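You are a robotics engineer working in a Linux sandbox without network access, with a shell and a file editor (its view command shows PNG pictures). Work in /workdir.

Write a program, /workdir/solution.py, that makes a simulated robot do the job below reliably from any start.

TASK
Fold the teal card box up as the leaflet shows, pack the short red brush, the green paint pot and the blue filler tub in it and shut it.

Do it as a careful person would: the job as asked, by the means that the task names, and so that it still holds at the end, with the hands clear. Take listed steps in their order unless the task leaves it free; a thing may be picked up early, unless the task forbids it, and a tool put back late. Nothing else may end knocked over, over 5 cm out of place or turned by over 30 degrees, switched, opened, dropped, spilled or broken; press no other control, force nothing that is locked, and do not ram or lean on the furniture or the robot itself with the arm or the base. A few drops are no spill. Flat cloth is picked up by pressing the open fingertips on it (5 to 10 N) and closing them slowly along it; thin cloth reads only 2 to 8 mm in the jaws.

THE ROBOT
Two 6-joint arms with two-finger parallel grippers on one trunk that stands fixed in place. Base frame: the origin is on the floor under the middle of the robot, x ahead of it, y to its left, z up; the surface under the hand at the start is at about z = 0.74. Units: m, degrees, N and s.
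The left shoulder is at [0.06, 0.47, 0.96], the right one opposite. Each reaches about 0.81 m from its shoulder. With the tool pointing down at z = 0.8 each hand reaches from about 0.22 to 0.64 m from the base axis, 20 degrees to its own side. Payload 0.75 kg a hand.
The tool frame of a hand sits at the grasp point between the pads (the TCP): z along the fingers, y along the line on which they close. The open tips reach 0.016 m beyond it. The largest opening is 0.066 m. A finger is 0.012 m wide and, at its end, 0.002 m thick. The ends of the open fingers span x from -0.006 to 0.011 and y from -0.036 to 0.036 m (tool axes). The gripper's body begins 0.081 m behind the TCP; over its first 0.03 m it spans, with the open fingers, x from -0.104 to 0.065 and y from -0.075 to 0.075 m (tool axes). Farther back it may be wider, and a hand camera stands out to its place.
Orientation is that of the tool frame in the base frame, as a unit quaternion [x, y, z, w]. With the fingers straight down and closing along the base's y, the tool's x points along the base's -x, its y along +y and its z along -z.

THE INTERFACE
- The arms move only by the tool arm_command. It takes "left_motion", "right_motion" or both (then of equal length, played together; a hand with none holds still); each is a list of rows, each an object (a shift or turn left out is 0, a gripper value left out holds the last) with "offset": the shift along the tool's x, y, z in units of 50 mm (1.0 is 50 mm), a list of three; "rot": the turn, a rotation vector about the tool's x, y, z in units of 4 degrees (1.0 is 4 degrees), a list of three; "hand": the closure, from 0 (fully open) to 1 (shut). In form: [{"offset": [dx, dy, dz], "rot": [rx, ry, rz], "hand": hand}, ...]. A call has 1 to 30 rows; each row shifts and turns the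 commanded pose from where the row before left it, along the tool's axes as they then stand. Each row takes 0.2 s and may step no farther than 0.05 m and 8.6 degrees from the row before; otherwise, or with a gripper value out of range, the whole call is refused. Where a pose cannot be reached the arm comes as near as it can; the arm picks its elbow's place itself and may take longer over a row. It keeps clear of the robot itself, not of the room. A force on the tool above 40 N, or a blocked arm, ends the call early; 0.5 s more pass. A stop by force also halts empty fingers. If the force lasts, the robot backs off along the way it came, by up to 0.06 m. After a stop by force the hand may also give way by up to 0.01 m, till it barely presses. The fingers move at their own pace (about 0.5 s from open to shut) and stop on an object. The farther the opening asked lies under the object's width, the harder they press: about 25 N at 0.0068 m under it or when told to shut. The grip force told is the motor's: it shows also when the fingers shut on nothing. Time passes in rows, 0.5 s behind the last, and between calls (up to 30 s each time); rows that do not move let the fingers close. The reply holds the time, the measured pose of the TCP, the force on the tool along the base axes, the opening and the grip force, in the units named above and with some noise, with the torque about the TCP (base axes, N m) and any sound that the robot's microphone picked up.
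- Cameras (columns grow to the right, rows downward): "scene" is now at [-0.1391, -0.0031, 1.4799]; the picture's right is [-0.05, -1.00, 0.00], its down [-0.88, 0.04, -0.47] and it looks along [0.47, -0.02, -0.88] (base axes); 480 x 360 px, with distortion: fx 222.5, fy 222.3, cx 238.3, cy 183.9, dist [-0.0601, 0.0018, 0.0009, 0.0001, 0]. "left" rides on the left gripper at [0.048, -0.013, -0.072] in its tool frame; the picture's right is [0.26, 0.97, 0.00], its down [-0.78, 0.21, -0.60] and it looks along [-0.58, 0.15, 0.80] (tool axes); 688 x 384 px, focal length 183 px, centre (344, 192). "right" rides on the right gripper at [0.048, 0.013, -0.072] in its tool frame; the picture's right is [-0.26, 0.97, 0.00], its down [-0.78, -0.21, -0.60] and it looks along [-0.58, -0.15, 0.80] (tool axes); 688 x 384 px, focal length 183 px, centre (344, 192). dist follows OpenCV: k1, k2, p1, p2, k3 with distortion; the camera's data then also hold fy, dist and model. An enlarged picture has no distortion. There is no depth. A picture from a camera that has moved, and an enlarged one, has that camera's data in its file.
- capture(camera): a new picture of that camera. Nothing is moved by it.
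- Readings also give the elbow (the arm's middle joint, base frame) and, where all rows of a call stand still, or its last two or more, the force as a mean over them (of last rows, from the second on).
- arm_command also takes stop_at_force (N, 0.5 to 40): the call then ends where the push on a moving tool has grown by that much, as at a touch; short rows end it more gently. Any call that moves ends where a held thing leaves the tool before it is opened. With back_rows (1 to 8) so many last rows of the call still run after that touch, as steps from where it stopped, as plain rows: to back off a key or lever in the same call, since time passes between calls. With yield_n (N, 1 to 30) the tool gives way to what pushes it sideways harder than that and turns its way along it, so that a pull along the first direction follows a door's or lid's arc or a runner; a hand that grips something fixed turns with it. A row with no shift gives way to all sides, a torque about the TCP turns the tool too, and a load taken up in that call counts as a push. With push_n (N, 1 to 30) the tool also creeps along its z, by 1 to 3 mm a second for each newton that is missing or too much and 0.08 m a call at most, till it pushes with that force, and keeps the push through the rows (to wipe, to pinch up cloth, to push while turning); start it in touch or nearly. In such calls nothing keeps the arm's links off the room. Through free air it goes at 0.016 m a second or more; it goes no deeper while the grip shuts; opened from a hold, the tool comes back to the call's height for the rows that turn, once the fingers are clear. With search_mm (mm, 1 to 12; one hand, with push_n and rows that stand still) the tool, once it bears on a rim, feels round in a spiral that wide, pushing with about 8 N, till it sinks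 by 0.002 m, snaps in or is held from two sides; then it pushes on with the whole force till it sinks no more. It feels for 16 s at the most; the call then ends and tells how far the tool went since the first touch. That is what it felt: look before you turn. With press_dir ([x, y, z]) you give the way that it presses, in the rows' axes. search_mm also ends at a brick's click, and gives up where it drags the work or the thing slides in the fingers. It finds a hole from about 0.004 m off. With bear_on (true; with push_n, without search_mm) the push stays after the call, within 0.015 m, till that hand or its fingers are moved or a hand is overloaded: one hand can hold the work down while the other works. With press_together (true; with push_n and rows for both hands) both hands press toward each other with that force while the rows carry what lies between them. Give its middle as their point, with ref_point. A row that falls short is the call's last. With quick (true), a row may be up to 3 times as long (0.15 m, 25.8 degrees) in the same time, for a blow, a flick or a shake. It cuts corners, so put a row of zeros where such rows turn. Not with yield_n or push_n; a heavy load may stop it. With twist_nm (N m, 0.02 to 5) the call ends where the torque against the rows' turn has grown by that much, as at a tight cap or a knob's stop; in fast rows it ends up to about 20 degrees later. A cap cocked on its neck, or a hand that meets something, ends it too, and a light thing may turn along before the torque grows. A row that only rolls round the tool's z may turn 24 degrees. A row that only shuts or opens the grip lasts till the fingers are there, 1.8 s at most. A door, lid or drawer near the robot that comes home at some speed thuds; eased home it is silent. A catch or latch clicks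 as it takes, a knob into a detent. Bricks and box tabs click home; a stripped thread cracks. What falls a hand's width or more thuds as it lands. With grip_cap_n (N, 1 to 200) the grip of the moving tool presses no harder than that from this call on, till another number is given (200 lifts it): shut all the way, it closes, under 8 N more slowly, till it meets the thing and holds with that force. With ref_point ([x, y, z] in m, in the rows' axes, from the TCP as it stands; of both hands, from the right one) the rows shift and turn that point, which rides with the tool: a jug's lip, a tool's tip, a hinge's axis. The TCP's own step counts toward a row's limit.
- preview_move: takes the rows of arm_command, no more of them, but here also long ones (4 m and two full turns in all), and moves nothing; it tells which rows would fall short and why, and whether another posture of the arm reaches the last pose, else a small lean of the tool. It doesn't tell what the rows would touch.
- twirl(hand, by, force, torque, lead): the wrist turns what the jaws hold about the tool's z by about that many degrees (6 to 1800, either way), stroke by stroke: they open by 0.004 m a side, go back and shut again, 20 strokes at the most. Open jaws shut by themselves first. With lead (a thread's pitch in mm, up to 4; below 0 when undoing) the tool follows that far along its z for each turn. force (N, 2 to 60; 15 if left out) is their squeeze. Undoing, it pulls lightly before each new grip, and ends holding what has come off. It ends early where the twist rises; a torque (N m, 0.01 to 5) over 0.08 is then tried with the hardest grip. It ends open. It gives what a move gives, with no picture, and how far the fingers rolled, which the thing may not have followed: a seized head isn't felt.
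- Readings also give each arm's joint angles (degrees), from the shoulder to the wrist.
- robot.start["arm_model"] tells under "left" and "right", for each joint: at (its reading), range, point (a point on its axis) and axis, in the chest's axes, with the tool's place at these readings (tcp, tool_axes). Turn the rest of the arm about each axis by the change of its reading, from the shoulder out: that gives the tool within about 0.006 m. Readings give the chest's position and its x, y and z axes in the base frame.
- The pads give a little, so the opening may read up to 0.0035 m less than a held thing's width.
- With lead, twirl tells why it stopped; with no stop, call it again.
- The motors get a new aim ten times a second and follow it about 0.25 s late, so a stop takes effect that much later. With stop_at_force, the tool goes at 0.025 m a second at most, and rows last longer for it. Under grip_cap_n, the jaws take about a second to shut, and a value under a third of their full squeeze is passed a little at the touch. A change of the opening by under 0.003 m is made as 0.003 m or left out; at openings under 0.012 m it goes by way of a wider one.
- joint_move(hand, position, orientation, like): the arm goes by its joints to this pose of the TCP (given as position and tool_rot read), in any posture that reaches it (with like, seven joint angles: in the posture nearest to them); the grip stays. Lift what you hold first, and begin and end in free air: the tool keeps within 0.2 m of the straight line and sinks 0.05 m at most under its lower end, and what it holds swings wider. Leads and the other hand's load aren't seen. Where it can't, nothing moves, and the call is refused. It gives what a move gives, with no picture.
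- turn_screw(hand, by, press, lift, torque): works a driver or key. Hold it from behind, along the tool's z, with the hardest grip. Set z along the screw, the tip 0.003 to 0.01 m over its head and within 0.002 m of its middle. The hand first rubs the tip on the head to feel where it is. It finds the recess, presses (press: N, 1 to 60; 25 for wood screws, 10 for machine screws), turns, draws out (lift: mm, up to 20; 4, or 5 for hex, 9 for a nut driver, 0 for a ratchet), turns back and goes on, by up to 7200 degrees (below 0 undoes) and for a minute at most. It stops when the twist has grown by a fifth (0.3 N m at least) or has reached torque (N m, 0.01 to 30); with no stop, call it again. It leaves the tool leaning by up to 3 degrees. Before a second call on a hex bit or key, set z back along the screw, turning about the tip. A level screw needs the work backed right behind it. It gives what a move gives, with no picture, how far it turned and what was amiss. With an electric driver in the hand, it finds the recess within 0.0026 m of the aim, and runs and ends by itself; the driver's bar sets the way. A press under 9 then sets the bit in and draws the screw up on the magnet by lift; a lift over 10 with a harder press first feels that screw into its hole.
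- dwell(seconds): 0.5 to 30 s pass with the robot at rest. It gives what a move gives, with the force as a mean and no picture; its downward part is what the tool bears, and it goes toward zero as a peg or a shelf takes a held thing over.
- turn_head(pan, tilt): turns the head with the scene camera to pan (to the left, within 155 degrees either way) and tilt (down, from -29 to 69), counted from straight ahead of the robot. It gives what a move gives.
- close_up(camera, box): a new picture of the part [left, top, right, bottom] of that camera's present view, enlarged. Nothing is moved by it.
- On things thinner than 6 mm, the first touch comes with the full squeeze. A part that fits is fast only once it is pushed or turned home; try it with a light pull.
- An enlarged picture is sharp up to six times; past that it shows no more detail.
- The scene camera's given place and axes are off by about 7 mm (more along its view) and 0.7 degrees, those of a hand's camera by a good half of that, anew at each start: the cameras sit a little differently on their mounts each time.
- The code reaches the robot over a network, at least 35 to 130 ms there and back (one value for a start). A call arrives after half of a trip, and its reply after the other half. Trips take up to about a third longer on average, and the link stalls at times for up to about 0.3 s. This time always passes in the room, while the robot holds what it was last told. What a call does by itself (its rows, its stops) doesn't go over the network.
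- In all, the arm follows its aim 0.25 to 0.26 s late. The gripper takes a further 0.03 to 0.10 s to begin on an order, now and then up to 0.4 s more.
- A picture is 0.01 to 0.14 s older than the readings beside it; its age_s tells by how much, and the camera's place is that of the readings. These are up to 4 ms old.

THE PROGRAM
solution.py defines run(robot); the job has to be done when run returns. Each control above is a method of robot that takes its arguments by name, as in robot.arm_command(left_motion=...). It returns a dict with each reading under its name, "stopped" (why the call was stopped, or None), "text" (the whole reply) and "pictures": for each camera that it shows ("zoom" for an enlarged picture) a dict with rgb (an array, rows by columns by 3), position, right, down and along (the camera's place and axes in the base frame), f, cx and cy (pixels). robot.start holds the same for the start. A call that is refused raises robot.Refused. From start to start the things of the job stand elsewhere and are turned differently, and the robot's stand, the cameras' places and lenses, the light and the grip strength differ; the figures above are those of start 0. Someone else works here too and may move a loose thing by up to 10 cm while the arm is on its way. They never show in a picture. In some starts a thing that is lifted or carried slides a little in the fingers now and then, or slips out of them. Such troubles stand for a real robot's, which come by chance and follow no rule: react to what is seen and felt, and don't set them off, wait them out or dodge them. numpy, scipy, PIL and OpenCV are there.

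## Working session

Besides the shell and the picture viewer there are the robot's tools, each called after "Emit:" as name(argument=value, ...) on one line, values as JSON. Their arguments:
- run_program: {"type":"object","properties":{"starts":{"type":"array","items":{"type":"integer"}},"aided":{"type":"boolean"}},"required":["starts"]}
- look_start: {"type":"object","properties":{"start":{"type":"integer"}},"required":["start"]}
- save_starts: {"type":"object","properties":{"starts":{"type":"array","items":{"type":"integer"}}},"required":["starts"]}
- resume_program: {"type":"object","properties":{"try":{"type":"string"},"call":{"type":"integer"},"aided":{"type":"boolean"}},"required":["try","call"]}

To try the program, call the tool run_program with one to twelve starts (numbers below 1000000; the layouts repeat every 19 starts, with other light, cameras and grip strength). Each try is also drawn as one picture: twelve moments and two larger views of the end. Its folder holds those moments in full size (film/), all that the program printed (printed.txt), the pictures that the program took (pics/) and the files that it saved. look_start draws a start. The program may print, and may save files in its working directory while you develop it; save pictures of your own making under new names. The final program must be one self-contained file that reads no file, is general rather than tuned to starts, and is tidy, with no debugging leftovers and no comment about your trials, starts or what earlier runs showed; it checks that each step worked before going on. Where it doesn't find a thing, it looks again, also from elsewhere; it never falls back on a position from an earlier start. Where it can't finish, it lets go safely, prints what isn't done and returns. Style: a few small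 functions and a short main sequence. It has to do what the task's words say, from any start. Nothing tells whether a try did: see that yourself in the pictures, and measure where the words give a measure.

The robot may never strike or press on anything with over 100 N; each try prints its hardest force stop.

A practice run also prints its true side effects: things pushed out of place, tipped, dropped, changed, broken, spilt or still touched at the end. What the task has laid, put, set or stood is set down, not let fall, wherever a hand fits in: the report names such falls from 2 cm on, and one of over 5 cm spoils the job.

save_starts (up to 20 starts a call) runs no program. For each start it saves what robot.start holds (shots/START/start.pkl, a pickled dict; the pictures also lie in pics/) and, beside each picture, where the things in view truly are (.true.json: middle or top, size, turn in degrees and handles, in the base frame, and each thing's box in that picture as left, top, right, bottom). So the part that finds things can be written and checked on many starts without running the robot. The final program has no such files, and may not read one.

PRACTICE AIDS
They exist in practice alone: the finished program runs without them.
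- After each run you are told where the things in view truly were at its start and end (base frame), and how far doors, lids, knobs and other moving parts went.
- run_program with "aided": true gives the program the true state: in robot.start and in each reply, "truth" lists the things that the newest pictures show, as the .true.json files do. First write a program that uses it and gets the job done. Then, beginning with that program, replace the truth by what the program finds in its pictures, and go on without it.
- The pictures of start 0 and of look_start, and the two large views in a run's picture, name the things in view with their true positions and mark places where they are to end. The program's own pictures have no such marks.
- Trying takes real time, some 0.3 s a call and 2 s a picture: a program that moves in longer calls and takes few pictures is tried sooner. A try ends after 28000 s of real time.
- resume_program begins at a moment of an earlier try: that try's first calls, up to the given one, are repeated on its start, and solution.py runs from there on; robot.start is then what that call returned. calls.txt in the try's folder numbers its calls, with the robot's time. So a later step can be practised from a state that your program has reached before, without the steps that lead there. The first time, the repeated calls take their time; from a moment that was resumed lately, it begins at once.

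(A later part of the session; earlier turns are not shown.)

```bash
cd /workdir && cat src/f_ops.py
```

```text
# ---------------------------------------------------------------- hand movements

class Fork:
    """Poses of an open hand astride a crease, given by one fingertip in the crease's frame."""

    def __init__(self, box, name, camera, along=0, tilt=0, finger=1):
        self.box, self.name, self.along, self.tilt, self.finger = box, name, along, tilt, finger
        self.swing = self.sink = 0
        self.outer = np.sign(self.frame[:3, 1] @ camera)

    @property
    def frame(self):
        return self.box.crease(self.name) @ pose((0, self.along, -self.sink))

    def at(self, x, z, lean, gap, fx=0, fz=0):
        tip = np.array([0, self.finger * self.outer * gap / 2, 0])
        floor = (2 + (gap + 2) * (self.finger < 0)) * sin(lean) + 5 * abs(sin(self.tilt)) - 0.4
        R = turn(Z, -self.outer * self.swing) @ turn(Y, lean) @ turn(X, -self.outer * self.tilt)
        hand = pose((x, 0, max(z, floor)), R) @ aim(0, -Z, self.outer * X)
        return Step(self.frame @ hand @ pose(-tip), gap, self.frame[:3, :3] @ (fx, 0, fz), tip)

    def on_edge(self, length, angle, lean, gap, inward=0, along=0, overlap=0):
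        """The fingertip at the edge of a panel bent by an angle, or past the edge by an overlap."""
        R = turn(-Y, angle)
        x, _, z = R @ (length, 0, -CARD / 2) - turn(-Y, max(angle, 90 - lean)) @ X * overlap
        fx, _, fz = R @ (-inward, 0, along)
        return self.at(x, z, lean, gap, fx, fz)

    def tip_of(self, arm):
        return apply(inv(self.frame) @ arm.T, (0, self.finger * self.outer * arm.gap / 2, 0))[::2]

    def angle_of(self, arm):
        return heading(self.tip_of(arm)) + np.degrees(CARD / 2 / np.linalg.norm(self.tip_of(arm)))


class Holder:
    """A hand that keeps the box on the table."""

    def __init__(self, arm, T, force):
        self.arm, self.T, self.force = arm, T, force

    def step(self, share=1):
        return Step(self.T, None, -share * self.force * Z)

    def against(self, arm, steps):
        """Hold against the other hand's sideways push while it takes its steps."""
        def counter(step):
            push = -0.6 * step.force * [1, 1, 0]
            lever = (apply(step.T, step.at) - self.T[:3, 3]) * [1, 1, 0]
            return Step(self.T, None, push - self.force * Z, twist=np.cross(lever, push))
        play({arm: steps, self.arm: [counter(step) for step in steps]})


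class Hands(Workplace):
    """The movements that the job is made of."""

    def hover(self, arm, T, gap):
        """Come over a pose given in the box's frame, and see that the box hasn't been moved meanwhile."""
        before = self.box.T
        arm.travel(before @ raised(T, 62 - T[2, 3]), gap)
        self.look()
        if distance(before, self.box.T) > 15:
            raise Trouble('the box has been moved')
        return self.box.T @ T

    def pin(self, arm, u, v, tilt, force=20, gap=58, swing=0):
        """Press the box down with two fingertips, feeling for the height at which they meet it."""
        hand = aim((0, 0, CARD + 5 * sin(tilt)), (0, -arm.side * sin(tilt), -cos(tilt)), arm.side * X)
        T = self.hover(arm, pose((u, v, 0), turn(Z, swing)) @ hand, gap)
        holder, above = Holder(arm, raised(T, 3), force), raised(T, 15)
        arm.follow([Step(P) for P in line(arm.goal, above, 15) + line(above, holder.T, 5)]
                   + [holder.step(share) for share in np.linspace(0, 1, 5)])
        for _ in range(4):
            miss = arm.T[2, 3] - holder.T[2, 3] - 1
            if abs(miss) > 1:
                holder.T = raised(holder.T, miss)
                arm.follow([holder.step()] * 2)
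        print('pin height', holder.T[2, 3] - T[2, 3])  #dev
        self.rep('pinned', arm, '-')  #dev
        return holder

    def haul(self, holders, to):
        """Drag the flat blank along by the fingertips that pin it; returns how far it has lagged behind any of them."""
        paths = {}
        for holder in holders:
            poses = [P @ inv(self.box.T) @ holder.T for P in line(self.box.T, to, 10, 2)]
            pull = 0.45 * holder.force * unit(poses[-1][:3, 3] - holder.T[:3, 3])
            holder.T = poses[-1]
            paths[holder.arm] = [Step(T, None, pull - holder.force * Z) for T in poses + poses[-1:] * 2] + [holder.step()] * 2
        play(paths)
        self.box.T = to
        self.look()
        self.rep('hauled', holders[-1].arm, '-')  #dev
        return max(distance(holder.T, self.box.T @ inv(to) @ holder.T) for holder in holders)

    def fetch(self, to):
        """Drag the blank to a station: the right hand brings it near, and it takes both to turn it."""
        yaw, holders, lag = heading(self.box.T[:3, 0]), [], 0
        if abs(self.box.T[1, 3] - to[1, 3]) > 25 or not self.box.is_at(to, 90, 4):
            spots = (np.clip(10 - 1.2 * yaw, 10, 50), -185), (50, -150), (55, -110)
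            spot = max(spots, key=lambda spot: min(apply(self.box.T, (*spot, 0))[0], 285))
            holders.append(self.pin(self.R, *spot, 0, 12, 50, -yaw))
            askew = max(0, -yaw - 8)
            nearer = on_table(max(to[0, 3] + askew, 322 + 3 * askew), to[1, 3], yaw)
            if distance(self.box.T, nearer) > 25 and self.haul(holders, nearer) > 50:
                return
        u = np.clip(470 - apply(self.box.T, 109 * Y)[0], -45, 0)
        spot = (u, 109, 25, 15) if holders else (0, 10, 33, 14)
        holders.append(self.pin(self.L, *spot, 50, -heading(self.box.T[:3, 0])))
        for _ in range(3):
            if lag < 35 and not self.box.is_at(to, 5, 2 if len(holders) > 1 else 5):
                lag += self.haul(holders, to)

    def grip_wall(self, arm, name, camera, inset=0, radius=26, along=0, tilt=0):
        x, _, z = turn(-Y, self.box.angle[name]) @ (radius, 0, inset)
        T = self.hover(arm, inv(self.box.T) @ Fork(self.box, name, camera, along, tilt).at(x, z, 0, 0).T, 30)
        arm.follow([Step(P) for P in line(arm.goal, T, 10)] + [Step(T, 0)] * 3)
        self.rep('gripped', arm, name)  #dev
        if arm.gap < 1 or arm.gap > 14:
            raise Trouble(f'the {name} is not between the fingers')
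        return Holder(arm, T, 8)

    def grip_front(self):
        return self.grip_wall(self.L, 'front wall', -X, 3.3, 20)

    def slide(self, grip, to):
        """Move the box by the wall that is gripped."""
        T = to @ inv(self.box.T) @ grip.T
        grip.arm.follow([grip.step(0)] + [Step(P) for P in line(grip.T, T, 12, 3)] + [Step(T)] * 2)
        grip.T, self.box.T = T, to

    def pry(self, holder, arm, fork, push):
        """Hook a fingertip under a flat panel: one of its corners is pushed against the edge and rocked up, carrying
        the edge along, while the other stays on the table and is then swung into the gap."""
        length, tilt, steps = extent(fork.name), fork.tilt, []
        fork.sink = 7 * (apply(fork.frame, length * X)[0] < self.near - 8)
        for x, z, rocked, swing, inward, down in keyed(
                (9, 22, 0.1, 12, 0, 0), (5, 9, 4, 0.1, 12, 0, 0), (1, 9, 0, 0.1, 12, 0, 1), (2, 9, 0, 0.1, 12, 0, 5),
                (5, 2, 0, 0.1, 12, 7, 5), (4, 2, 0, 0.1, 12, push, 4), (7, 1, 0, 1, 12, push, 4), (1, 1, 0, 1, 12, push, 4),
                (5, -1, 0, 1, -1, push, 3)):
            fork.tilt, fork.swing = rocked * tilt, swing * np.sign(tilt)
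            steps.append(fork.at(length + x, z, 9, 62, -inward, -down))
        arm.travel(steps[0].T, 62)
        holder.against(arm, steps)
        self.rep('pried', arm, fork.name)  #dev

    def break_in(self, holder, arm, fork, push):
        """Pry a flat panel up and lift it until its crease keeps a bend that a fingertip can get well under."""
        def lifting(angle, share=1, reach=0):
            inward, along = push - angle / 12, min(angle / 18, 1) * 270 / length
            return fork.on_edge(length + reach, angle, 9, 62, share * inward, share * along, 1)

        def caught():
            return fork.tip_of(arm)[0] > length / 2
        self.pry(holder, arm, fork, push)
        length, top = extent(fork.name), 20
        holder.against(arm, [lifting(angle) for angle in (7, 10, 13, 16, 19, 20, 20)])
        self.rep(f'up {fork.angle_of(arm):.0f} {fork.tip_of(arm)}', arm, fork.name)  #dev
        for wanted, most in (22, 11), (20, 6):
            lacking = min(wanted - np.degrees((fork.tip_of(arm)[1] - 0.2) / length), most)
            if caught() and lacking > 0:
                holder.against(arm, [lifting(*key) for key in keyed((top,), (4, top + lacking), (3, top + lacking))])
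                top += lacking
                self.rep(f'more {top:.0f} {fork.tip_of(arm)}', arm, fork.name)  #dev
        self.rep(f'held {fork.angle_of(arm):.0f} {fork.tip_of(arm)}', arm, fork.name)  #dev
        lifted = caught()
        holder.against(arm, [lifting(top, *key) for key in keyed((0.5, 0), (2, 0, 2), (2, 0, 14))])
        if not lifted:
            raise Trouble('the fingertip has slipped off the edge')
        self.box.angle[fork.name] = 8
        self.glance()
        self.rep('off', arm, fork.name)  #dev

    def sweep(self, holder, arm, fork, top, overlap, lean, hold):
        """Get a fingertip under a panel's edge, fold the panel over, and hold it there while the crease sets."""
        def behind(angle, along):
            return fork.on_edge(length, angle, lean, 24, 0, along, overlap)
        length = extent(fork.name)
        arm.go(fork.at(length + 8, 6, 8, 60).T, gap=60, step=8)
        holder.against(arm, [fork.at(x, 0, 8, 60, -inward, -down) for x, inward, down in
                             keyed((length + 8, 0, 1), (2, length + 7, 0, 3), (4, length - 3, 9, 2))])
        self.rep('under', arm, fork.name)  #dev
        self.box.angle[fork.name] = 50
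        holder.against(arm, [fork.on_edge(length, *key) for key in keyed(
            (12, 8, 60, 11, 3, 6), (4, 30, 8, 60, 7, 4, overlap), (4, 55, 10, 50, 2, 4, overlap),
            (5, 85, 14, 36, 0, 4.5, overlap), (10, top - 4, lean, 24, 0, 6, overlap))])
        self.box.angle[fork.name] = aimed = top - 4
        self.glance()
        self.rep(f'top {fork.angle_of(arm):.0f}/{top:.0f}', arm, fork.name)  #dev
        for _ in range(3):
            if abs(top - fork.angle_of(arm)) > 2:
                aimed += np.clip(top - fork.angle_of(arm), -8, 12)
                holder.against(arm, [behind(aimed, 6)] * 2)
                self.rep(f'top {fork.angle_of(arm):.0f}', arm, fork.name)  #dev
        self.robot.dwell(seconds=hold)
        holder.against(arm, [behind(*key) for key in keyed((top, 5), (7, 0.55 * top, 0))])
        arm.go(raised(arm.goal, 40))
        self.box.angle.update({**dict.fromkeys(family(fork.name), -18), fork.name: 0.665 * (top - 11)})

    def fold_ear(self, arm, name, radius, top=143):
        """Push an ear round its upright crease with one fingertip, low down so that its wall stays upright."""
        fork = Fork(self.box, PANELS[name][0], arm.side * Y, tilt=15)
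        hinge = self.box.crease(name)[:3, 3] * [1, 1, 0] + (TABLE + 11) * Z
        inward, forward = -fork.frame[:3, 0], self.box.crease(name)[:3, 0]
        hand = fork.at(0, 0, 4, 0).T[:3, :3]
        finger = np.array([(a * (5 + 0.3 * s), b * fork.outer * (2 + 0.38 * s), -s)
                           for a in (1, -1) for b in (0, 1) for s in (0, 28)]) @ hand.T

        def behind(angle, gap, clear, force):
            along, normal = forward * cos(angle) + inward * sin(angle), inward * cos(angle) - forward * sin(angle)
            tip = hinge + min(radius, radius + 0.47 * angle) * along - normal * ((finger @ normal).max() + CARD / 2 + clear)
            at = fork.outer * gap / 2 * Y
            return Step(pose(tip, hand) @ pose(-at), gap, force * normal, at)
        arm.travel(behind(-55, 62, 2, 0).T, 62)
        arm.follow([behind(*key) for key in keyed((-55, 62, 2, 0), (5, -10, 62, 0, 0.5), (6, 40, 44, 0, 1.2),
                                                  (6, 90, 30, 0, 1), (7, top, 24, 0, 1.5))])
        self.rep('top', arm, name, PANELS[name][0])  #dev
        self.robot.dwell(seconds=7)
        arm.follow([behind(*key) for key in keyed((top, 24, 0, 1), (7, 75, 24, 3, 0))])
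        arm.go(raised(arm.goal, 45))
        self.box.angle[name] = 0.665 * (top - 11)

    def slip_under(self, grip, arm, fork, length, depth, tipping):
        """Tip the box by the wall that is gripped, and put a fingertip under the edge that rises."""
        level, steps = self.box.T, [fork.at(x, 3, 40, 62) for x in np.linspace(length + 14, length - depth, 6)]
        arm.travel(steps[0].T, 62)
        self.slide(grip, level @ tipping)
        self.rep('tipped', grip.arm, fork.name)  #dev
        arm.follow(steps)
        self.slide(grip, level)
        self.rep('under', arm, fork.name)  #dev

    def stand_up(self, holder, arm, fork, length, overlap, hold, top, rest):
        """Raise a wall by the far edge of the panels that hang on it, pushing lightly so that they stay straight."""
        rows, lift = int(length / 25) + 2, 250 / length
        holder.against(arm, [fork.on_edge(length, angle, lean, 62, *more) for angle, lean, *more in keyed(
            (700 / length, 40, 1, 0.5 * lift, overlap), (rows, 25, 40, 0.7 * lift, lift, overlap),
            (rows, 50, 40, 0, 0.7 * lift, overlap), (rows + 3, top, 25, 0, lift, 24))])
        self.rep('stand', arm, fork.name)  #dev
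        self.robot.dwell(seconds=hold)
        holder.against(arm, [fork.on_edge(length, angle, 25, 62, 0, *more) for angle, *more in
                             keyed((top, lift, 24), (rows, rest, 0, 10), (3, rest, 0, -12), (2, rest + 4, 0, -25))])
        self.box.angle[fork.name] = 42

    def roll_over(self, holder, arm, fork):
        """Stand the front wall up and roll its inner wall over the ears, one finger leading and one backing the wall."""
        def rolled(wall, top, bend, radius, lean, gap, force):
            R = turn(-Y, wall + bend)
            hinge = turn(-Y, wall) @ (45.3 * X + turn(-Y, top) @ X * 6.7)
            (x, _, z), (fx, _, fz) = hinge + R @ (radius, 0, -CARD / 2 - 2 * max(sin(wall + bend), 0)), R @ Z * force
            return fork.at(x, z, lean, max(gap, (2 - x) / cos(lean)), min(fx, 0), fz)
        wall = self.box.angle['front wall']
        if self.box.angle['inner wall'] > 20:
            keys = (wall, 40, 90, 36, 40, 62, 0), (9, 90, 70, 100, 30, 20, 42, 3)
            arm.travel(rolled(*keys[0]).T, 62, height=110)
        else:
            keys = ((wall - 4, 0, 0, 40, 20, 30, 0), (4, wall + 13, 0, 0, 36, 20, 40, 0.5), (7, 90, 0, 0, 36, 20, 60, 3),
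                    (7, 90, 30, 45, 34, 20, 51, 6), (6, 90, 55, 80, 24, 20, 44, 8))
            arm.travel(fork.at(97 * cos(wall) + 16, 97 * sin(wall) - 9, 20, 30).T, 30, height=120)
        self.box.angle.update({'wall top': 80, 'inner wall': 100})
        holder.against(arm, [rolled(*key) for key in keyed(
            *keys, (5, 90, 90, 100, 12, 20, 20, 14), (8, 90, 95, 105, 12, 20, 20, 14), (6, 90, 95, 115, 33, 16, 20, 6),
            (4, 90, 95, 135, 35, 6, 20, 5), (4, 90, 95, 150, 38, 0, 20, 5))])
        self.rep(f'rolled {fork.tip_of(arm)}', arm, *FRONT)  #dev

    def click_home(self, holder, arm, fork):
        """Squeeze the inner wall against the front wall, and rock it downward until its tabs click into their slots."""
        def closing(x, z, lean, down, opening=1):
            step = fork.at(x, z, lean, (1.6 - x) * cos(lean) - (47 - z) * sin(min(lean, 0)), 0, -down)
            step.gap *= opening
            return step
        arm.clicks = 0
        keys = keyed((-27, 11, 0, 3), (3, -22, 8, -5, 2), (3, -15, 6, -6, 1), (3, -7, 6, 2, 2))
        holder.against(arm, [closing(*key) for key in keys] + [closing(-7, 6, 2, 2, 0)] * 4)
        self.rep(f'squeezed {fork.tip_of(arm)} {arm.grip}', arm, *FRONT)  #dev
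        for lean, down in (-10, 12), (-14, 14), (-18, 16), (-18, 20):
            if not arm.clicks:
                arm.follow([closing(-7, 6, *key, 0) for key in keyed((4, 4), (3, 2, down), (8, lean, down), (4, 0, 8))])
                self.rep(f'rocked {lean}', arm, *FRONT)  #dev
        gap = 30 if arm.clicks else 66
        arm.follow([fork.at(-3 - opening / 2, z, 0, opening) for z, opening in keyed((9, 9), (4, 12, gap), (5, 90, gap))])
        self.rep('out', arm, *FRONT)  #dev
        self.box.angle['front wall'] = 90 if arm.clicks else 50

    def astride(self, arm, wall, lid, reach, u, down=0, squeeze=0):
        """One fingertip on the lid, u from its middle, and the other lower down beside the wing on that side."""
        out, tilt = -arm.side, (-4 if arm.side > 0 else np.interp(wall + lid, (90, 155), (50, 38)))
        top = self.box.T @ pose((0, -86.5, CARD / 2), turn(X, 180 - wall)) @ pose(45 * Y, turn(X, -lid))
        slant, lean = turn(X, wall + lid + tilt - 180), turn(Y, out * 22)
        R = lean @ slant if arm.side > 0 else slant @ lean
        hand = pose((out * u, reach, CARD / 2 + 5 * abs(slant[1, 2])), R) @ aim(0, -Z, X) @ pose(out * 33 * Y)
        return Step(top @ hand, 66, top[:3, :3] @ (-out * squeeze, 0, -down), out * 33 * Y * np.sign(squeeze - 0.1))

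    def press_lid(self, arms, *keys):
        """Take hands astride the lid through keys of its angle, their u, their push and their squeeze."""
        play({arm: [self.astride(arm, 90, lid, 100, *more) for lid, *more in keyed(*keys)] for arm in arms})
        self.box.angle.update({'back wall': 90, 'lid': keyed(*keys)[-1][0]})
        self.rep(f'lid {keys[-1]}', arms[-1], *LID)  #dev

    def swing_lid(self, holder):
        """Stand the back wall up by the lid, and bring the lid forward until its wings are just over the sides."""
        R, wall, lid = self.R, self.box.angle['back wall'] - 12, min(self.box.angle['lid'], 34)
        steps = [self.astride(R, *key) for key in keyed(
            (wall, lid, 190, 52, 0), (3, wall, lid, 150, 52, 0), (5, max(60, wall), lid, 145, 52, 0.5),
            (6, 90, lid, 130, 52, 1.5), (7, 90, 34, 100, 52, 2.5))]
        R.travel(steps[0].T, 66, height=150)
        holder.against(R, steps)
        holder.arm.withdraw()
        self.box.angle.update({'back wall': 90, 'lid': 35})
        self.rep('swung', R, *LID)  #dev

    def tuck_wings(self):
        """Squeeze the wings together with both hands, and lower the lid until they are between the sides."""
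        L, R = self.L, self.R
        L.go(pose((0, 90, 20)) @ L.goal)
        self.glance()
        ready = self.astride(L, 90, 31, 100, 54).T
        L.travel(pose((0, 160, 60)) @ ready, 66, height=200)
        L.go(pose((0, -5, 60)) @ ready, ready)
        self.press_lid((L, R), (34, 53, 1, 0), (2, 35, 44, 1, 0), (8, 38, 18, 1, 11), (1, 38, 18, 1, 11))
        span = (apply(R.T, 33 * Y) - apply(L.T, -33 * Y)) @ self.box.T[:3, 0]
        print('span', span)  #dev
        if span > 163:
            raise Trouble('the wings have not gone in')
        self.press_lid((L, R), (38, 18, 1, 11), (6, 62, 18, 2, 9), (1, 62, 18, 2, 9), (4, 64, 36, 2, 0))
        L.go(pose((-10, 0, 70)) @ L.goal, pose((-10, 160, 90)) @ L.goal)
        self.box.angle.update({'far wing': 88, 'near wing': 88})
        pic = self.glance(40)
        for wing in 'far wing', 'near wing':
            measure(pic, self.box, wing, range(0, 76, 5), 400)
            if self.box.angle[wing] < 80:
                raise Trouble(f'the {wing} is outside')

    def tuck_flap(self):
        """Push the flap back with the left fingertips while the right hand presses the lid home."""
        def prongs(v, z, push=0):
            return Step(self.box.T @ aim((0, v, z), (0, -sin(40), -cos(40)), -X), 50, -push * self.box.T[:3, 1])
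        L, R = self.L, self.R
        L.travel(prongs(135, 62).T, 50, height=110)
        self.press_lid([R], (self.box.angle['lid'], 36, 2), (3, 73, 36, 3))
        self.glance(30)
        L.follow([prongs(*key) for key in keyed((125, 60, 0), (3, 92, 59, 0), (4, 78.5, 59, 1.5))])
        self.rep('prongs', L, *LID)  #dev
        self.snap('prongs', (0, 50, 50), 40)  #dev
        self.press_lid([R], (73, 36, 3), (4, 80, 36, 4))
        L.follow([prongs(*key) for key in keyed((78.5, 59), (2, 92, 63), (3, 140, 75))])
        self.press_lid([R], (80, 36, 4), (4, 90, 36, 4))
        self.robot.dwell(seconds=8)
        self.press_lid([R], (90, 36, 4), (3, 90, 38, 0), (4, 82, 42, 0))
        R.go(pose((-30, -50, 60)) @ R.goal)
        self.box.angle.update({'lid': 91, 'flap': 90})

    def grasp(self, thing, farthest):
        """A thing's pose, turned as the left hand best takes it, and how far that hand leans to keep its wrist near."""
        walls = apply(self.box.T, rim(PANELS['base'][3])[:, :3])[:, :2]
        near = [(other.spine(other.T), other.width / 2) for other in self.things if other is not thing] + [(walls, 5)]

        def cost(choice):
            T, nod = choice
            room = min(np.linalg.norm(thing.low_parts(T, nod) - points, axis=-1).min() - radius for points, radius in near)
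            return 5 * self.L.overreach(T @ thing.hold(nod)) - min(room, 22) + abs(heading(T[:3, 0])) / 20 + nod / 3
        yaws = [(heading(thing.T[:3, 0]) + 110) % 180 - 110] if thing.long else range(-100, 61, 20)
        nods = np.interp(max(thing.T[0, 3], farthest), (380, 480), (0, 20)), 28, 38
        return min([(on_table(*thing.T[:2, 3], yaw), nod) for yaw in yaws for nod in nods], key=cost)

    def reach_for(self, thing, farthest):
        """Bring the open left hand over a thing, following it if it has been moved."""
        confirmed = False
        for _ in range(6):
            T, nod = self.grasp(thing, farthest)
            self.L.travel(raised(T @ pose(-1.5 * nod * thing.long * X) @ thing.hold(nod), 55), 66)
            seen = thing.find(self.L.picture(), T[:2, 3], 170)
            print('hand sees', thing.name, None if seen is None else difference(thing.T, seen)[[0, 1, 5]], 'yaw', heading(T[:3, 0]), 'nod', nod)  #dev
            if seen is not None:
                swung, thing.T = (heading(seen[:3, 0]) - heading(T[:3, 0]) + 90) % 180 - 90, seen
                if distance(T, seen) < 15 and abs(swung * thing.long) < 15:
                    return pose(seen[:3, 3], turn(Z, swung * thing.long) @ T[:3, :3]), nod
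            elif confirmed:
                return T, nod
            else:
                self.clear_hands()
                self.find(thing)
                confirmed = distance(T, thing.T) < 8
        raise Trouble(f'the {thing.name} does not stay put')

    def put_down(self, thing, level):
        """Lower the left hand until what it holds is borne, which is early if that has slid in the fingers, and let go."""
        L, spot = self.L, raised(self.L.goal, level - self.L.goal[2, 3])
        with suppress(Trouble):
            for height, step in (22, 15), (14, 8), (7, 7), (0, 3):
                if L.gap > 3 and L.T[2, 3] < L.goal[2, 3] + 4.5:
                    L.go(raised(spot, height), step=step)
        thing.set_down = thing.fills(L.gap)
        self.rep('down', L, '-')  #dev
        L.follow([Step(L.goal, thing.width + 14)] * 3 + [Step(raised(L.goal, h)) for h in (5, 15, 35, 55)])

    def carry(self, thing, T, nod, to):
        """Pick a thing up, take it along just over what is in between, and set it down; back where it was if the box
        that it is to go into has moved away."""
        L, start, end, box = self.L, T @ thing.hold(nod), to @ thing.hold(nod), self.box.T
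        into_box = to[2, 3] > TABLE + 1
        height = 51 if into_box else 42
        L.go(raised(start, 45), start, gap=thing.opening, step=12)
        try:
            L.follow([Step(start, 0)] * 4)
            self.rep('grip', L, '-')  #dev
            if thing.fills(L.gap):
                L.go(raised(start, height), raised(end, height), step=20)
            if thing.fills(L.gap) and into_box:
                self.look()
                end = start if distance(box, self.box.T) > 15 else self.box.T @ inv(box) @ end
                L.go(raised(end, height), step=20)
        finally:
            self.put_down(thing, end[2, 3])


FRONT = ('front wall', 'wall top', 'inner wall', 'far front ear', 'near front ear', 'far side', 'near side')  #dev
LID = ('back wall', 'lid', 'flap', 'far wing', 'near wing')  #dev
```

```bash
cd /workdir && cat src/g_job.py src/x_dev.py; cat v
```

```text
# ---------------------------------------------------------------- the job

# Where the box stands for a step: the least x, the least distance from the table's near edge, y and yaw.
STATIONS = {'far side': (322, 85, -70, -5), 'near side': (397, 148, -70, -5), 'front': (355, 90, -25, -5),
            'back': (362, 90, 10, 0), 'far wing': (330, 85, 85, 0), 'near wing': (384, 135, 95, 0),
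            'flap': (384, 135, 95, 0), 'packing': (345, 88, 10, 0), 'lid': (335, 72, -42, -14)}

# How a panel is folded up from the table: the left hand's pin, the side of the right hand's camera, that hand's place
# along the crease, its tilts for prying and for folding, the sweep, the angle to rest at, and the least that will do.
FOLDS = {'far side': ((-15, -5, 33), -Y, -58, (24, 17), (12, 20, 10), 88, 82),
         'near side': ((25, 55, 33), -Y, -2, (20, 9), (12, 20, 10), 88, 82),
         'far wing': ((0, -200, 34), -Y, -48, (22, 17), (10, 14, 4), 62, 45),
         'near wing': ((10, -198, 33), -Y, 48, (18, 8), (10, 14, 4), 62, 45),
         'flap': ((13, -178, 30), -X, 0, (-20, 0), (10, 20, 10), 86, 72)}

# Postures over the blank in which the hands' cameras are used: u, v, height, lean, nod and yaw.
VIEWS = [(0, 30, 70, 25, 10, 0), (0, 50, 90, 20, 10, -70), (0, 30, 60, 0, 0, 0), (40, 30, 90, 20, 0, 70),
         (0, 20, 90, 10, -20, 0)]


class Job(Hands):
    def station(self, name):
        """Where a step is done; a near panel that is to be lifted ends either well on the table or well past its edge."""
        least, margin, y, yaw = STATIONS[name]
        overhangs = margin > 100 and least < self.near + margin - 32
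        return on_table(least if overhangs else max(least, self.near + margin), y, yaw)

    def bring(self, name):
        """Move the box to a station, by a wall if it has one."""
        to = self.station(name)
        for reach, swing in (12, 4), (16, 6), (20, 7), (25, 8), (25, 8):
            self.look()
            if self.box.is_at(to, reach, swing) and self.box.T[0, 3] > to[0, 3] - 0.6 * reach:
                return
            if self.box.angle['front wall'] > 80:
                self.slide(self.grip_front(), to)
            elif self.box.angle['near side'] > 80:
                self.slide(self.grip_wall(self.R, 'near side', -Y), to)
            else:
                self.fetch(to)
            self.clear_hands()
        raise Trouble('the box has not come along')

    def in_the_way(self, thing, T, margin=0):
        """Whether a thing stands where the box comes to be, or the hand that works at its front."""
        (x, y), radius = thing.spine(T).T, thing.width / 2 + margin
        in_lane = abs(x - self.station('front')[0, 3] - 12) < 30 + radius
        return (y - radius < 196 + 1.3 * thing.height * in_lane).any()

    def parking(self, thing, slot, nod):
        """The free place out of the way that is nearest to a slot."""
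        def free(T):
            spine, radius, others = thing.spine(T), thing.width / 2, [other for other in self.things if other is not thing]
            gaps = [(spine[:, None] - other.spine(other.T)) / (np.array([8, 26]) + radius + other.width / 2)
                    for other in others]
            gaps += [(spine - other.low_parts(other.T)) / (radius + 18) for other in others if other.long]
            return (spine[0, 0] - radius > self.near + 12 and T[1, 3] + radius < self.left - 12
                    and min(np.linalg.norm(gap, axis=-1).min() for gap in gaps) > 1 and not self.in_the_way(thing, T, 6))
        places = [on_table(x, y) for x in np.arange(max(274, 258 + 1.5 * nod), self.near + 300, 6) for y in range(200, 440, 6)]
        for T in sorted(places, key=lambda T: (T[0, 3] > self.near + 260, distance(T, slot))):
            if free(T):
                return T
        raise Trouble(f'there is no room for the {thing.name}')

    def park(self, thing):
        def act():
            slot = on_table(max(367, self.near + 135) + 2.55 * thing.place[0], min(self.left - 40, 265))
            T, nod = self.reach_for(thing, slot[0, 3])
            self.carry(thing, T, nod, self.parking(thing, slot, nod))

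        def done():
            self.find(*self.things)
            return not self.in_the_way(thing, thing.T)
        self.ensure(f'putting the {thing.name} aside', act, done)

    def prepare(self, station):
        """Put aside what is in the way, and bring the box to a station."""
        self.find(*self.things)
        for _ in range(6):
            blocking = [thing for thing in self.things if self.in_the_way(thing, thing.T)]
            if blocking:
                self.park(max(blocking, key=lambda thing: (max(thing.T[1, 3], 150), -thing.place[0])))
        self.bring(station)

    def get_ready(self):
        def again():
            self.prepare('far side')
            self.calibrate(VIEWS[1:] + VIEWS[:1], 6)
        self.get_bearings()
        self.ensure('locating the hands', lambda: self.calibrate(VIEWS, 2), lambda: self.L.views and self.R.views)
        self.ensure('laying the blank ready', again, lambda: min(len(self.L.views), len(self.R.views)) >= 4)

    def fold(self, name):
        """Fold a panel up from the table."""
        pin, camera, along, (prying, folding), sweep, wanted, least = FOLDS[name]
        top, pushes = wanted / 0.665 + 11, cycle((13, 14, 16))

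        def act():
            nonlocal top
            self.prepare(name)
            holder, bent, fork = self.pin(self.L, *pin), self.box.angle[name], Fork(self.box, name, camera, along, folding)
            if bent < 30:
                self.break_in(holder, self.R, Fork(self.box, name, camera, along, prying), next(pushes))
            else:
                self.R.travel(fork.at(extent(name) + 8, 25, 8, 60).T, 60)
            if bent > wanted - 25:
                top = min(top + (wanted - bent) / 0.665, 162)
            self.sweep(holder, self.R, fork, top, *sweep)

        def done():
            if self.inspect(*family(name)) < 15 or 'wing' in name:
                self.R.travel(Fork(self.box, name, camera, 0, 10).at(45, 70, 0, 66).T, 66)
                measure(self.R.picture(), self.box, name, range(0, 94, 3), 0)
                self.measured([name])  #dev
                self.clear_hands()
            return self.box.angle[name] >= least
        self.ensure(f'folding the {name} up', act, done, 9)

    def fold_ears(self, end):
        ears = [f'{where} {end} ear' for where in (FAR, NEAR)]

        def unfolded():
            return [ear for ear in ears if self.box.angle[ear] < 72]

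        def act():
            self.prepare(end)
            if end == 'front':
                self.pin(self.R, 0, -66, 28, 20, 40)
            else:
                self.L.follow([self.grip_front().step()])
            for ear in unfolded():
                self.glance()
                self.fold_ear(*((self.L, ear, 46) if end == 'front' else (self.R, ear, 40)))

        def done():
            self.inspect(*ears)
            return not unfolded()
        self.ensure(f'folding the {end} ears in', act, done)

    def fold_front(self):
        def lift():
            self.prepare('front')
            fork = Fork(self.box, 'front wall', -X)
            self.L.travel(fork.at(111, 40, 40, 62).T, 62)
            self.slip_under(self.grip_wall(self.R, 'near side', -Y), self.L, fork, 97, 8, about((100, 0, 0), Y, 9))
            self.R.withdraw()
            self.stand_up(self.pin(self.R, 0, -66, 28, 20, 40), self.L, fork, 97, 12, 3, 90, 38)

        def roll():
            self.prepare('front')
            holder, fork = self.pin(self.R, 0, -66, 28, 20, 40), Fork(self.box, 'front wall', -X, finger=-1)
            self.roll_over(holder, self.L, fork)
            self.click_home(holder, self.L, fork)
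        self.ensure('raising the front wall', lift, lambda: self.inspect('front wall') >= 25)
        self.ensure('rolling the front wall over the ears', roll, lambda: self.inspect('front wall') >= 82)

    def raise_back(self):
        def act():
            self.prepare('packing')
            grip, fork = self.grip_front(), Fork(self.box, 'back wall', -X)
            self.slip_under(grip, self.R, fork, 210, 14, about((0, 88, 0), -X, 5.3))
            self.stand_up(grip, self.R, fork, 210, 18, 8, 98, 55)
        self.ensure('raising the back wall', act, lambda: self.inspect_lid() >= 30)

    def pack(self, thing):
        def place():
            return self.box.T @ pose((*thing.place, CARD))

        def act():
            self.bring('packing')
            self.find(*self.things)
            self.carry(thing, *self.reach_for(thing, 0), place())

        def done():
            self.look()
            self.find(thing)
            return thing.set_down and distance(thing.T, place()) < 14
        thing.set_down = False
        self.ensure(f'packing the {thing.name}', act, done)

    def shut(self):
        def act():
            if self.box.angle['lid'] < 55:
                grip = self.grip_wall(self.L, 'far side', -Y, 0, 30, 46, -30)
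                self.slide(grip, self.station('lid'))
                self.glance(30)
                self.swing_lid(grip)
                self.tuck_wings()
            else:
                self.R.travel(self.astride(self.R, 90, self.box.angle['lid'] - 10, 100, 36).T, 66, height=150)
            self.tuck_flap()

        def done():
            self.robot.dwell(seconds=10)
            return self.inspect_lid() >= 176
        self.ensure('shutting the lid', act, done, 3)


def work(job):
    job.get_ready()
    job.fold('far side')
    job.fold('near side')
    job.fold_ears('front')
    job.fold_front()
    job.fold_ears('back')
    for name in 'far wing', 'near wing', 'flap':
        job.fold(name)
    job.raise_back()
    for thing in job.things:
        job.pack(thing)
    job.shut()


def run(robot):
    job = Job(robot)
    try:
        work(job)
    except (Trouble, robot.Refused) as trouble:
        with suppress(Trouble, robot.Refused):
            job.clear_hands()
        print(f'Not done: {trouble}, and all that comes after it.')
    else:
        print('The box is folded, packed and shut.')
# ================= dev helpers
import pickle, base64, zlib
np.set_printoptions(precision=1,suppress=True,linewidth=200)
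OUT=[]
def print(*a): OUT.append(' '.join(f'{x:.1f}' if isinstance(x,float) else str(x) for x in a)+'\n')
class Rec:
    def __init__(s,robot): s.r=robot; s.start=robot.start; s.Refused=robot.Refused; s.log=[]; s.truth={t['name']:t for t in robot.start.get('truth',[])}; s.fresh=list(s.truth); s.n=0; s.tag=''; s.time=0
    def __getattr__(s,f):
        def g(**k):
            r=getattr(s.r,f)(**k); s.n+=1; s.time=r.get('time_s',s.time)
            if r.get('truth'): s.truth.update({t['name']:t for t in r['truth']}); s.fresh=[t['name'] for t in r['truth']]
            d={a:b for a,b in r.items() if a!='pictures'}; d['pictures']={c:{a:b for a,b in p.items() if a!='rgb'} for c,p in r.get('pictures',{}).items()}; d['tag']=s.tag
            s.log.append((s.n,f,k,d))
            if r.get('stopped'): print('STOPPED',s.n,r['stopped'])
            extra=[l for l in r.get('text','').split('\n') if l and not l.startswith(('left_','right_','time_s','chest','head pan')) and 'joints allow' not in l and 'stops so far' not in l]
            if extra and f not in('capture','close_up'): print('TEXT',s.n,' '.join(extra)[:300])
            return r
        return g
TRUE={n:'teal card box '+n.replace('far','left').replace('near','right').replace('wing','lid wing').replace('flap','lid flap') for n in list(PANELS)[1:]}
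SHORT=dict(zip(list(PANELS)[1:],'F T I B L FL fS fF fB fW nS nF nB nW'.split()))
MARKS={'side':((86.5,0),(109.1,0)),'front ear':((109.8,83.4),(109,112)),'back ear':((109.8,-83),(109,-108.5)),'wing':((81.8,-213.3),(99.3,-216)),'front wall':((0,86.6),(0,109.5)),'wall top':((0,131.8),(0,135.3)),'inner wall':((0,138.5),(0,160.7)),'back wall':((0,-86.5),(0,-109.1)),'lid':((0,-131.4),(0,-213))}
def true_box(truth,fresh=None,flat=True):
    b=Box(np.eye(4)); P=[[0,0,1.4]]; Q=[truth['teal card box']['centre']]
    for n,t in TRUE.items():
        if t in truth: b.angle[n]=truth[t]['now']
    if fresh and TRUE['back wall'] not in fresh and TRUE['lid'] in fresh:
        t=truth['teal card box']; p=apply(inv(on_table(*np.array(t['centre'][:2])*1000,t['yaw']+180)),np.array(truth[TRUE['lid']]['centre'])*1000); b.angle['back wall']=heading((-86.5-p[1],p[2]-1.4))-0.65*b.angle['lid']
    for n,t in TRUE.items():
        m=MARKS.get(n.replace('far ','').replace('near ',''))
        if m and t in (fresh or truth) and ('wing' not in n or b.angle['back wall']<1) and all(TRUE[p] in (fresh or truth) for p in [PANELS[n][0]] if p!='base'):
            for (u,v),key in zip(m,('pivot','centre')): P.append(apply(b.panel(n),(u*(-1 if 'near' in n else 1),v,1.4))); Q.append(truth[t][key])
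    P,Q=np.array(P),np.array(Q)*1000
    if len(P)<4:
        t=truth['teal card box']; b.T=on_table(Q[0,0],Q[0,1],t['yaw']+180); return b
    U,_,V=np.linalg.svd((Q-Q.mean(0)).T@(P-P.mean(0))); R=U@np.diag([1,1,np.linalg.det(U@V)])@V
    b.T=pose(Q.mean(0)-R@P.mean(0),R)
    if flat: b.T=on_table(b.T[0,3],b.T[1,3],heading(R[:,0]))
    return b
def est_force(a):
    qc=a.solve(a.command,a.q)[0]; sag,play=a.slack(a.q); F,p,ax=a.chain(a.q); w=1/(play*STIFFNESS)
    return np.linalg.lstsq(np.cross(ax,F[:3,3]-p)/1000*w[:,None],STIFFNESS*(qc+sag-a.q-play*a.lead)*w,rcond=None)[0]
ITEM={'red brush':'short red brush','blue tub':'blue filler tub','green pot':'green paint pot'}
class Halt(Exception): pass
class Dev(Job):
    def __init__(s,robot):
        rec=Rec(robot); s.skip=s.count=s.depth=0; s.gauge=None
        if RESUME:
            st=pickle.loads(zlib.decompress(base64.b64decode(RESUME))); rec.n=st['n']; rec.truth={**st['truth'],**rec.truth}
            def make(C,d): o=C.__new__(C); o.__dict__.update(d); return o
            s.__dict__.update(st['job']); s.robot=rec; s.L,s.R=(make(Arm,{**st[k],'robot':rec}) for k in 'LR'); s.box=make(Box,st['box']); s.wide=make(Picture,{**st['wide'],'teal':np.zeros((360,480))})
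            s.things=things()
            for t,d in zip(s.things,st['things']): t.__dict__.update(d)
            s.skip=st['count']
            for a in s.L,s.R:
                was=a.told; a.read(robot.start)
                if distance(was,a.told)>3: print('DIVERGED',a.name); a.aimed=a.q; a.lose_command()
        else: Job.__init__(s,rec)
    def get_bearings(s):
        if not s.skip: Job.get_bearings(s); s.gauge=None
    def ensure(s,what,act,done,tries=5):
        if s.depth==0:
            s.count+=1
            if s.count<=s.skip: return
            if s.count>STOP: raise Halt
        print('  '*s.depth+'==',s.count,what,'t',s.robot.time); s.depth+=1; s.robot.tag=f'{s.count}'
        try: Job.ensure(s,what,act,done,min(tries,TRIES+2*(tries>5)))
        finally: s.depth-=1
        if s.depth==0: s.mark()
    def mark(s):
        s.robot.dwell(seconds=0.5)
        st=dict(n=s.robot.n,truth=s.robot.truth,count=s.count,job={k:getattr(s,k) for k in ('correction','near','left','gauge','gains')},box=s.box.__dict__,things=[dict(T=t.T,set_down=t.set_down) for t in s.things],wide={k:getattr(s.wide,k) for k in ('T','f','c','k')},**{k:{x:y for x,y in a.__dict__.items() if x!='robot'} for a,k in ((s.L,'L'),(s.R,'R'))})
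        pickle.dump(st,open(f'ck_{s.count}.pkl','wb'))
    def true(s,flat=True): return true_box(s.robot.truth,s.robot.fresh,flat) if 'teal card box' in s.robot.truth else None
    def seen(s,before):
        b=s.true()
        if b is None: return
        if s.gauge is None: s.gauge=b.T@inv(s.box.T)
        d=difference(b.T,s.gauge@s.box.T)[[0,1,5]]
        if abs(d).max()>5.5 or distance(before,s.box.T)>15: print(f'[{s.robot.n}] look err',d,'moved',difference(before,s.box.T)[[0,1,5]])
    def measured(s,names):
        b=s.true(); print(f'[{s.robot.n}] measured',' '.join(f"{SHORT[n]}={s.box.angle[n]:.0f}"+(f"({b.angle[n]:.0f})" if b else '') for n in dict.fromkeys(names)),'at',s.box.T[:2,3],heading(s.box.T[:3,0]))
    def found(s,t):
        q=s.robot.truth.get(ITEM[t.name])
        if q and s.gauge is not None:
            d=(s.gauge@t.T)[:2,3]-np.array(q['centre'][:2])*1000
            if abs(d).max()>9: print(f'[{s.robot.n}] find err',t.name,d)
    def state(s,*ks):
        b=s.true(False)
        if b is None: return ''
        return f"box {b.T[:3,3]-[0,0,TABLE]} {rotvec(b.T[:3,:3])} "+' '.join(f"{SHORT[n]}={a:.0f}"+('' if TRUE[n] in s.robot.fresh else '?') for n,a in b.angle.items() if (n in ks if ks else abs(a)>1))
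    def rep(s,tag,a,*ks): print(f'[{s.robot.n}] .',tag,s.state(*ks),'| gap',a.gap,'err',s.box.T[:3,:3].T@difference(a.goal,a.T)[:3],'F',(s.box.T[:3,:3].T@est_force(a)).round())
    def snap(s,tag,P=(0,0,20),w=50):
        if not SNAPS: return
        old,s.robot.tag=s.robot.tag,tag; u,v=s.wide.pixel(apply(s.box.T,P))
        s.robot.close_up(camera='scene',box=[int(u-w),int(v-w*.75),int(u+w),int(v+w*.75)]); s.robot.tag=old
SNAPS=True; TRIES=3
def run(robot):
    d=Dev(robot)
    try: work(d); print('ALL DONE',d.state())
    except Halt: pass
    except Exception:
        import traceback; print(traceback.format_exc()[-900:])
    finally:
        print('end t',d.robot.time,'calls',d.robot.n)
        pickle.dump((d.robot.start,d.robot.log),open('log.pkl','wb'))
        open('out.txt','w').write(''.join(OUT))
#!/usr/bin/env python3
# v run cols scale callnumbers/tags...
import sys,glob,os,pickle,cv2,numpy as np
def pictures(run):
    st,log=pickle.load(open(run+'/log.pkl','rb'))
    fs=sorted([f for f in glob.glob(run+'/pics/*.png') if not os.path.basename(f).startswith('000')],key=lambda f:int(os.path.basename(f).split('_')[0]))
    ls=[l for l in log if l[1] in('capture','close_up')]
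    return list(zip(ls,fs[len(fs)-len(ls):]))
def find(r): return sorted(glob.glob('runs/*'))[-1] if r=='last' else sorted(glob.glob(f'runs/{r}*'))[-1]
if __name__=='__main__':
    run=find(sys.argv[1]); cols,scale=int(sys.argv[2]),float(sys.argv[3]); sel=sys.argv[4:]; T=[]
    for (n,f,k,d),fn in pictures(run):
        cam='z' if f=='close_up' else k['camera'][0]
        if any(s in(str(n),d['tag'],d['tag']+':'+cam,cam,'all') for s in sel):
            i=cv2.imread(fn); i=cv2.resize(i,None,fx=scale,fy=scale,interpolation=cv2.INTER_AREA)
            for c,w in((0,3),((0,255,255),1)): cv2.putText(i,f"{n} {d['tag']}",(4,16),0,.5,c,w)
            T.append(i)
    h,w=max(i.shape[0] for i in T),max(i.shape[1] for i in T); T=[np.pad(i,((0,h-i.shape[0]),(0,w-i.shape[1]),(0,0))) for i in T]
    while len(T)%cols: T.append(T[0]*0)
    cv2.imwrite('pics/m.png',np.vstack([np.hstack(T[i:i+cols]) for i in range(0,len(T),cols)])); print(run,len(T))
```

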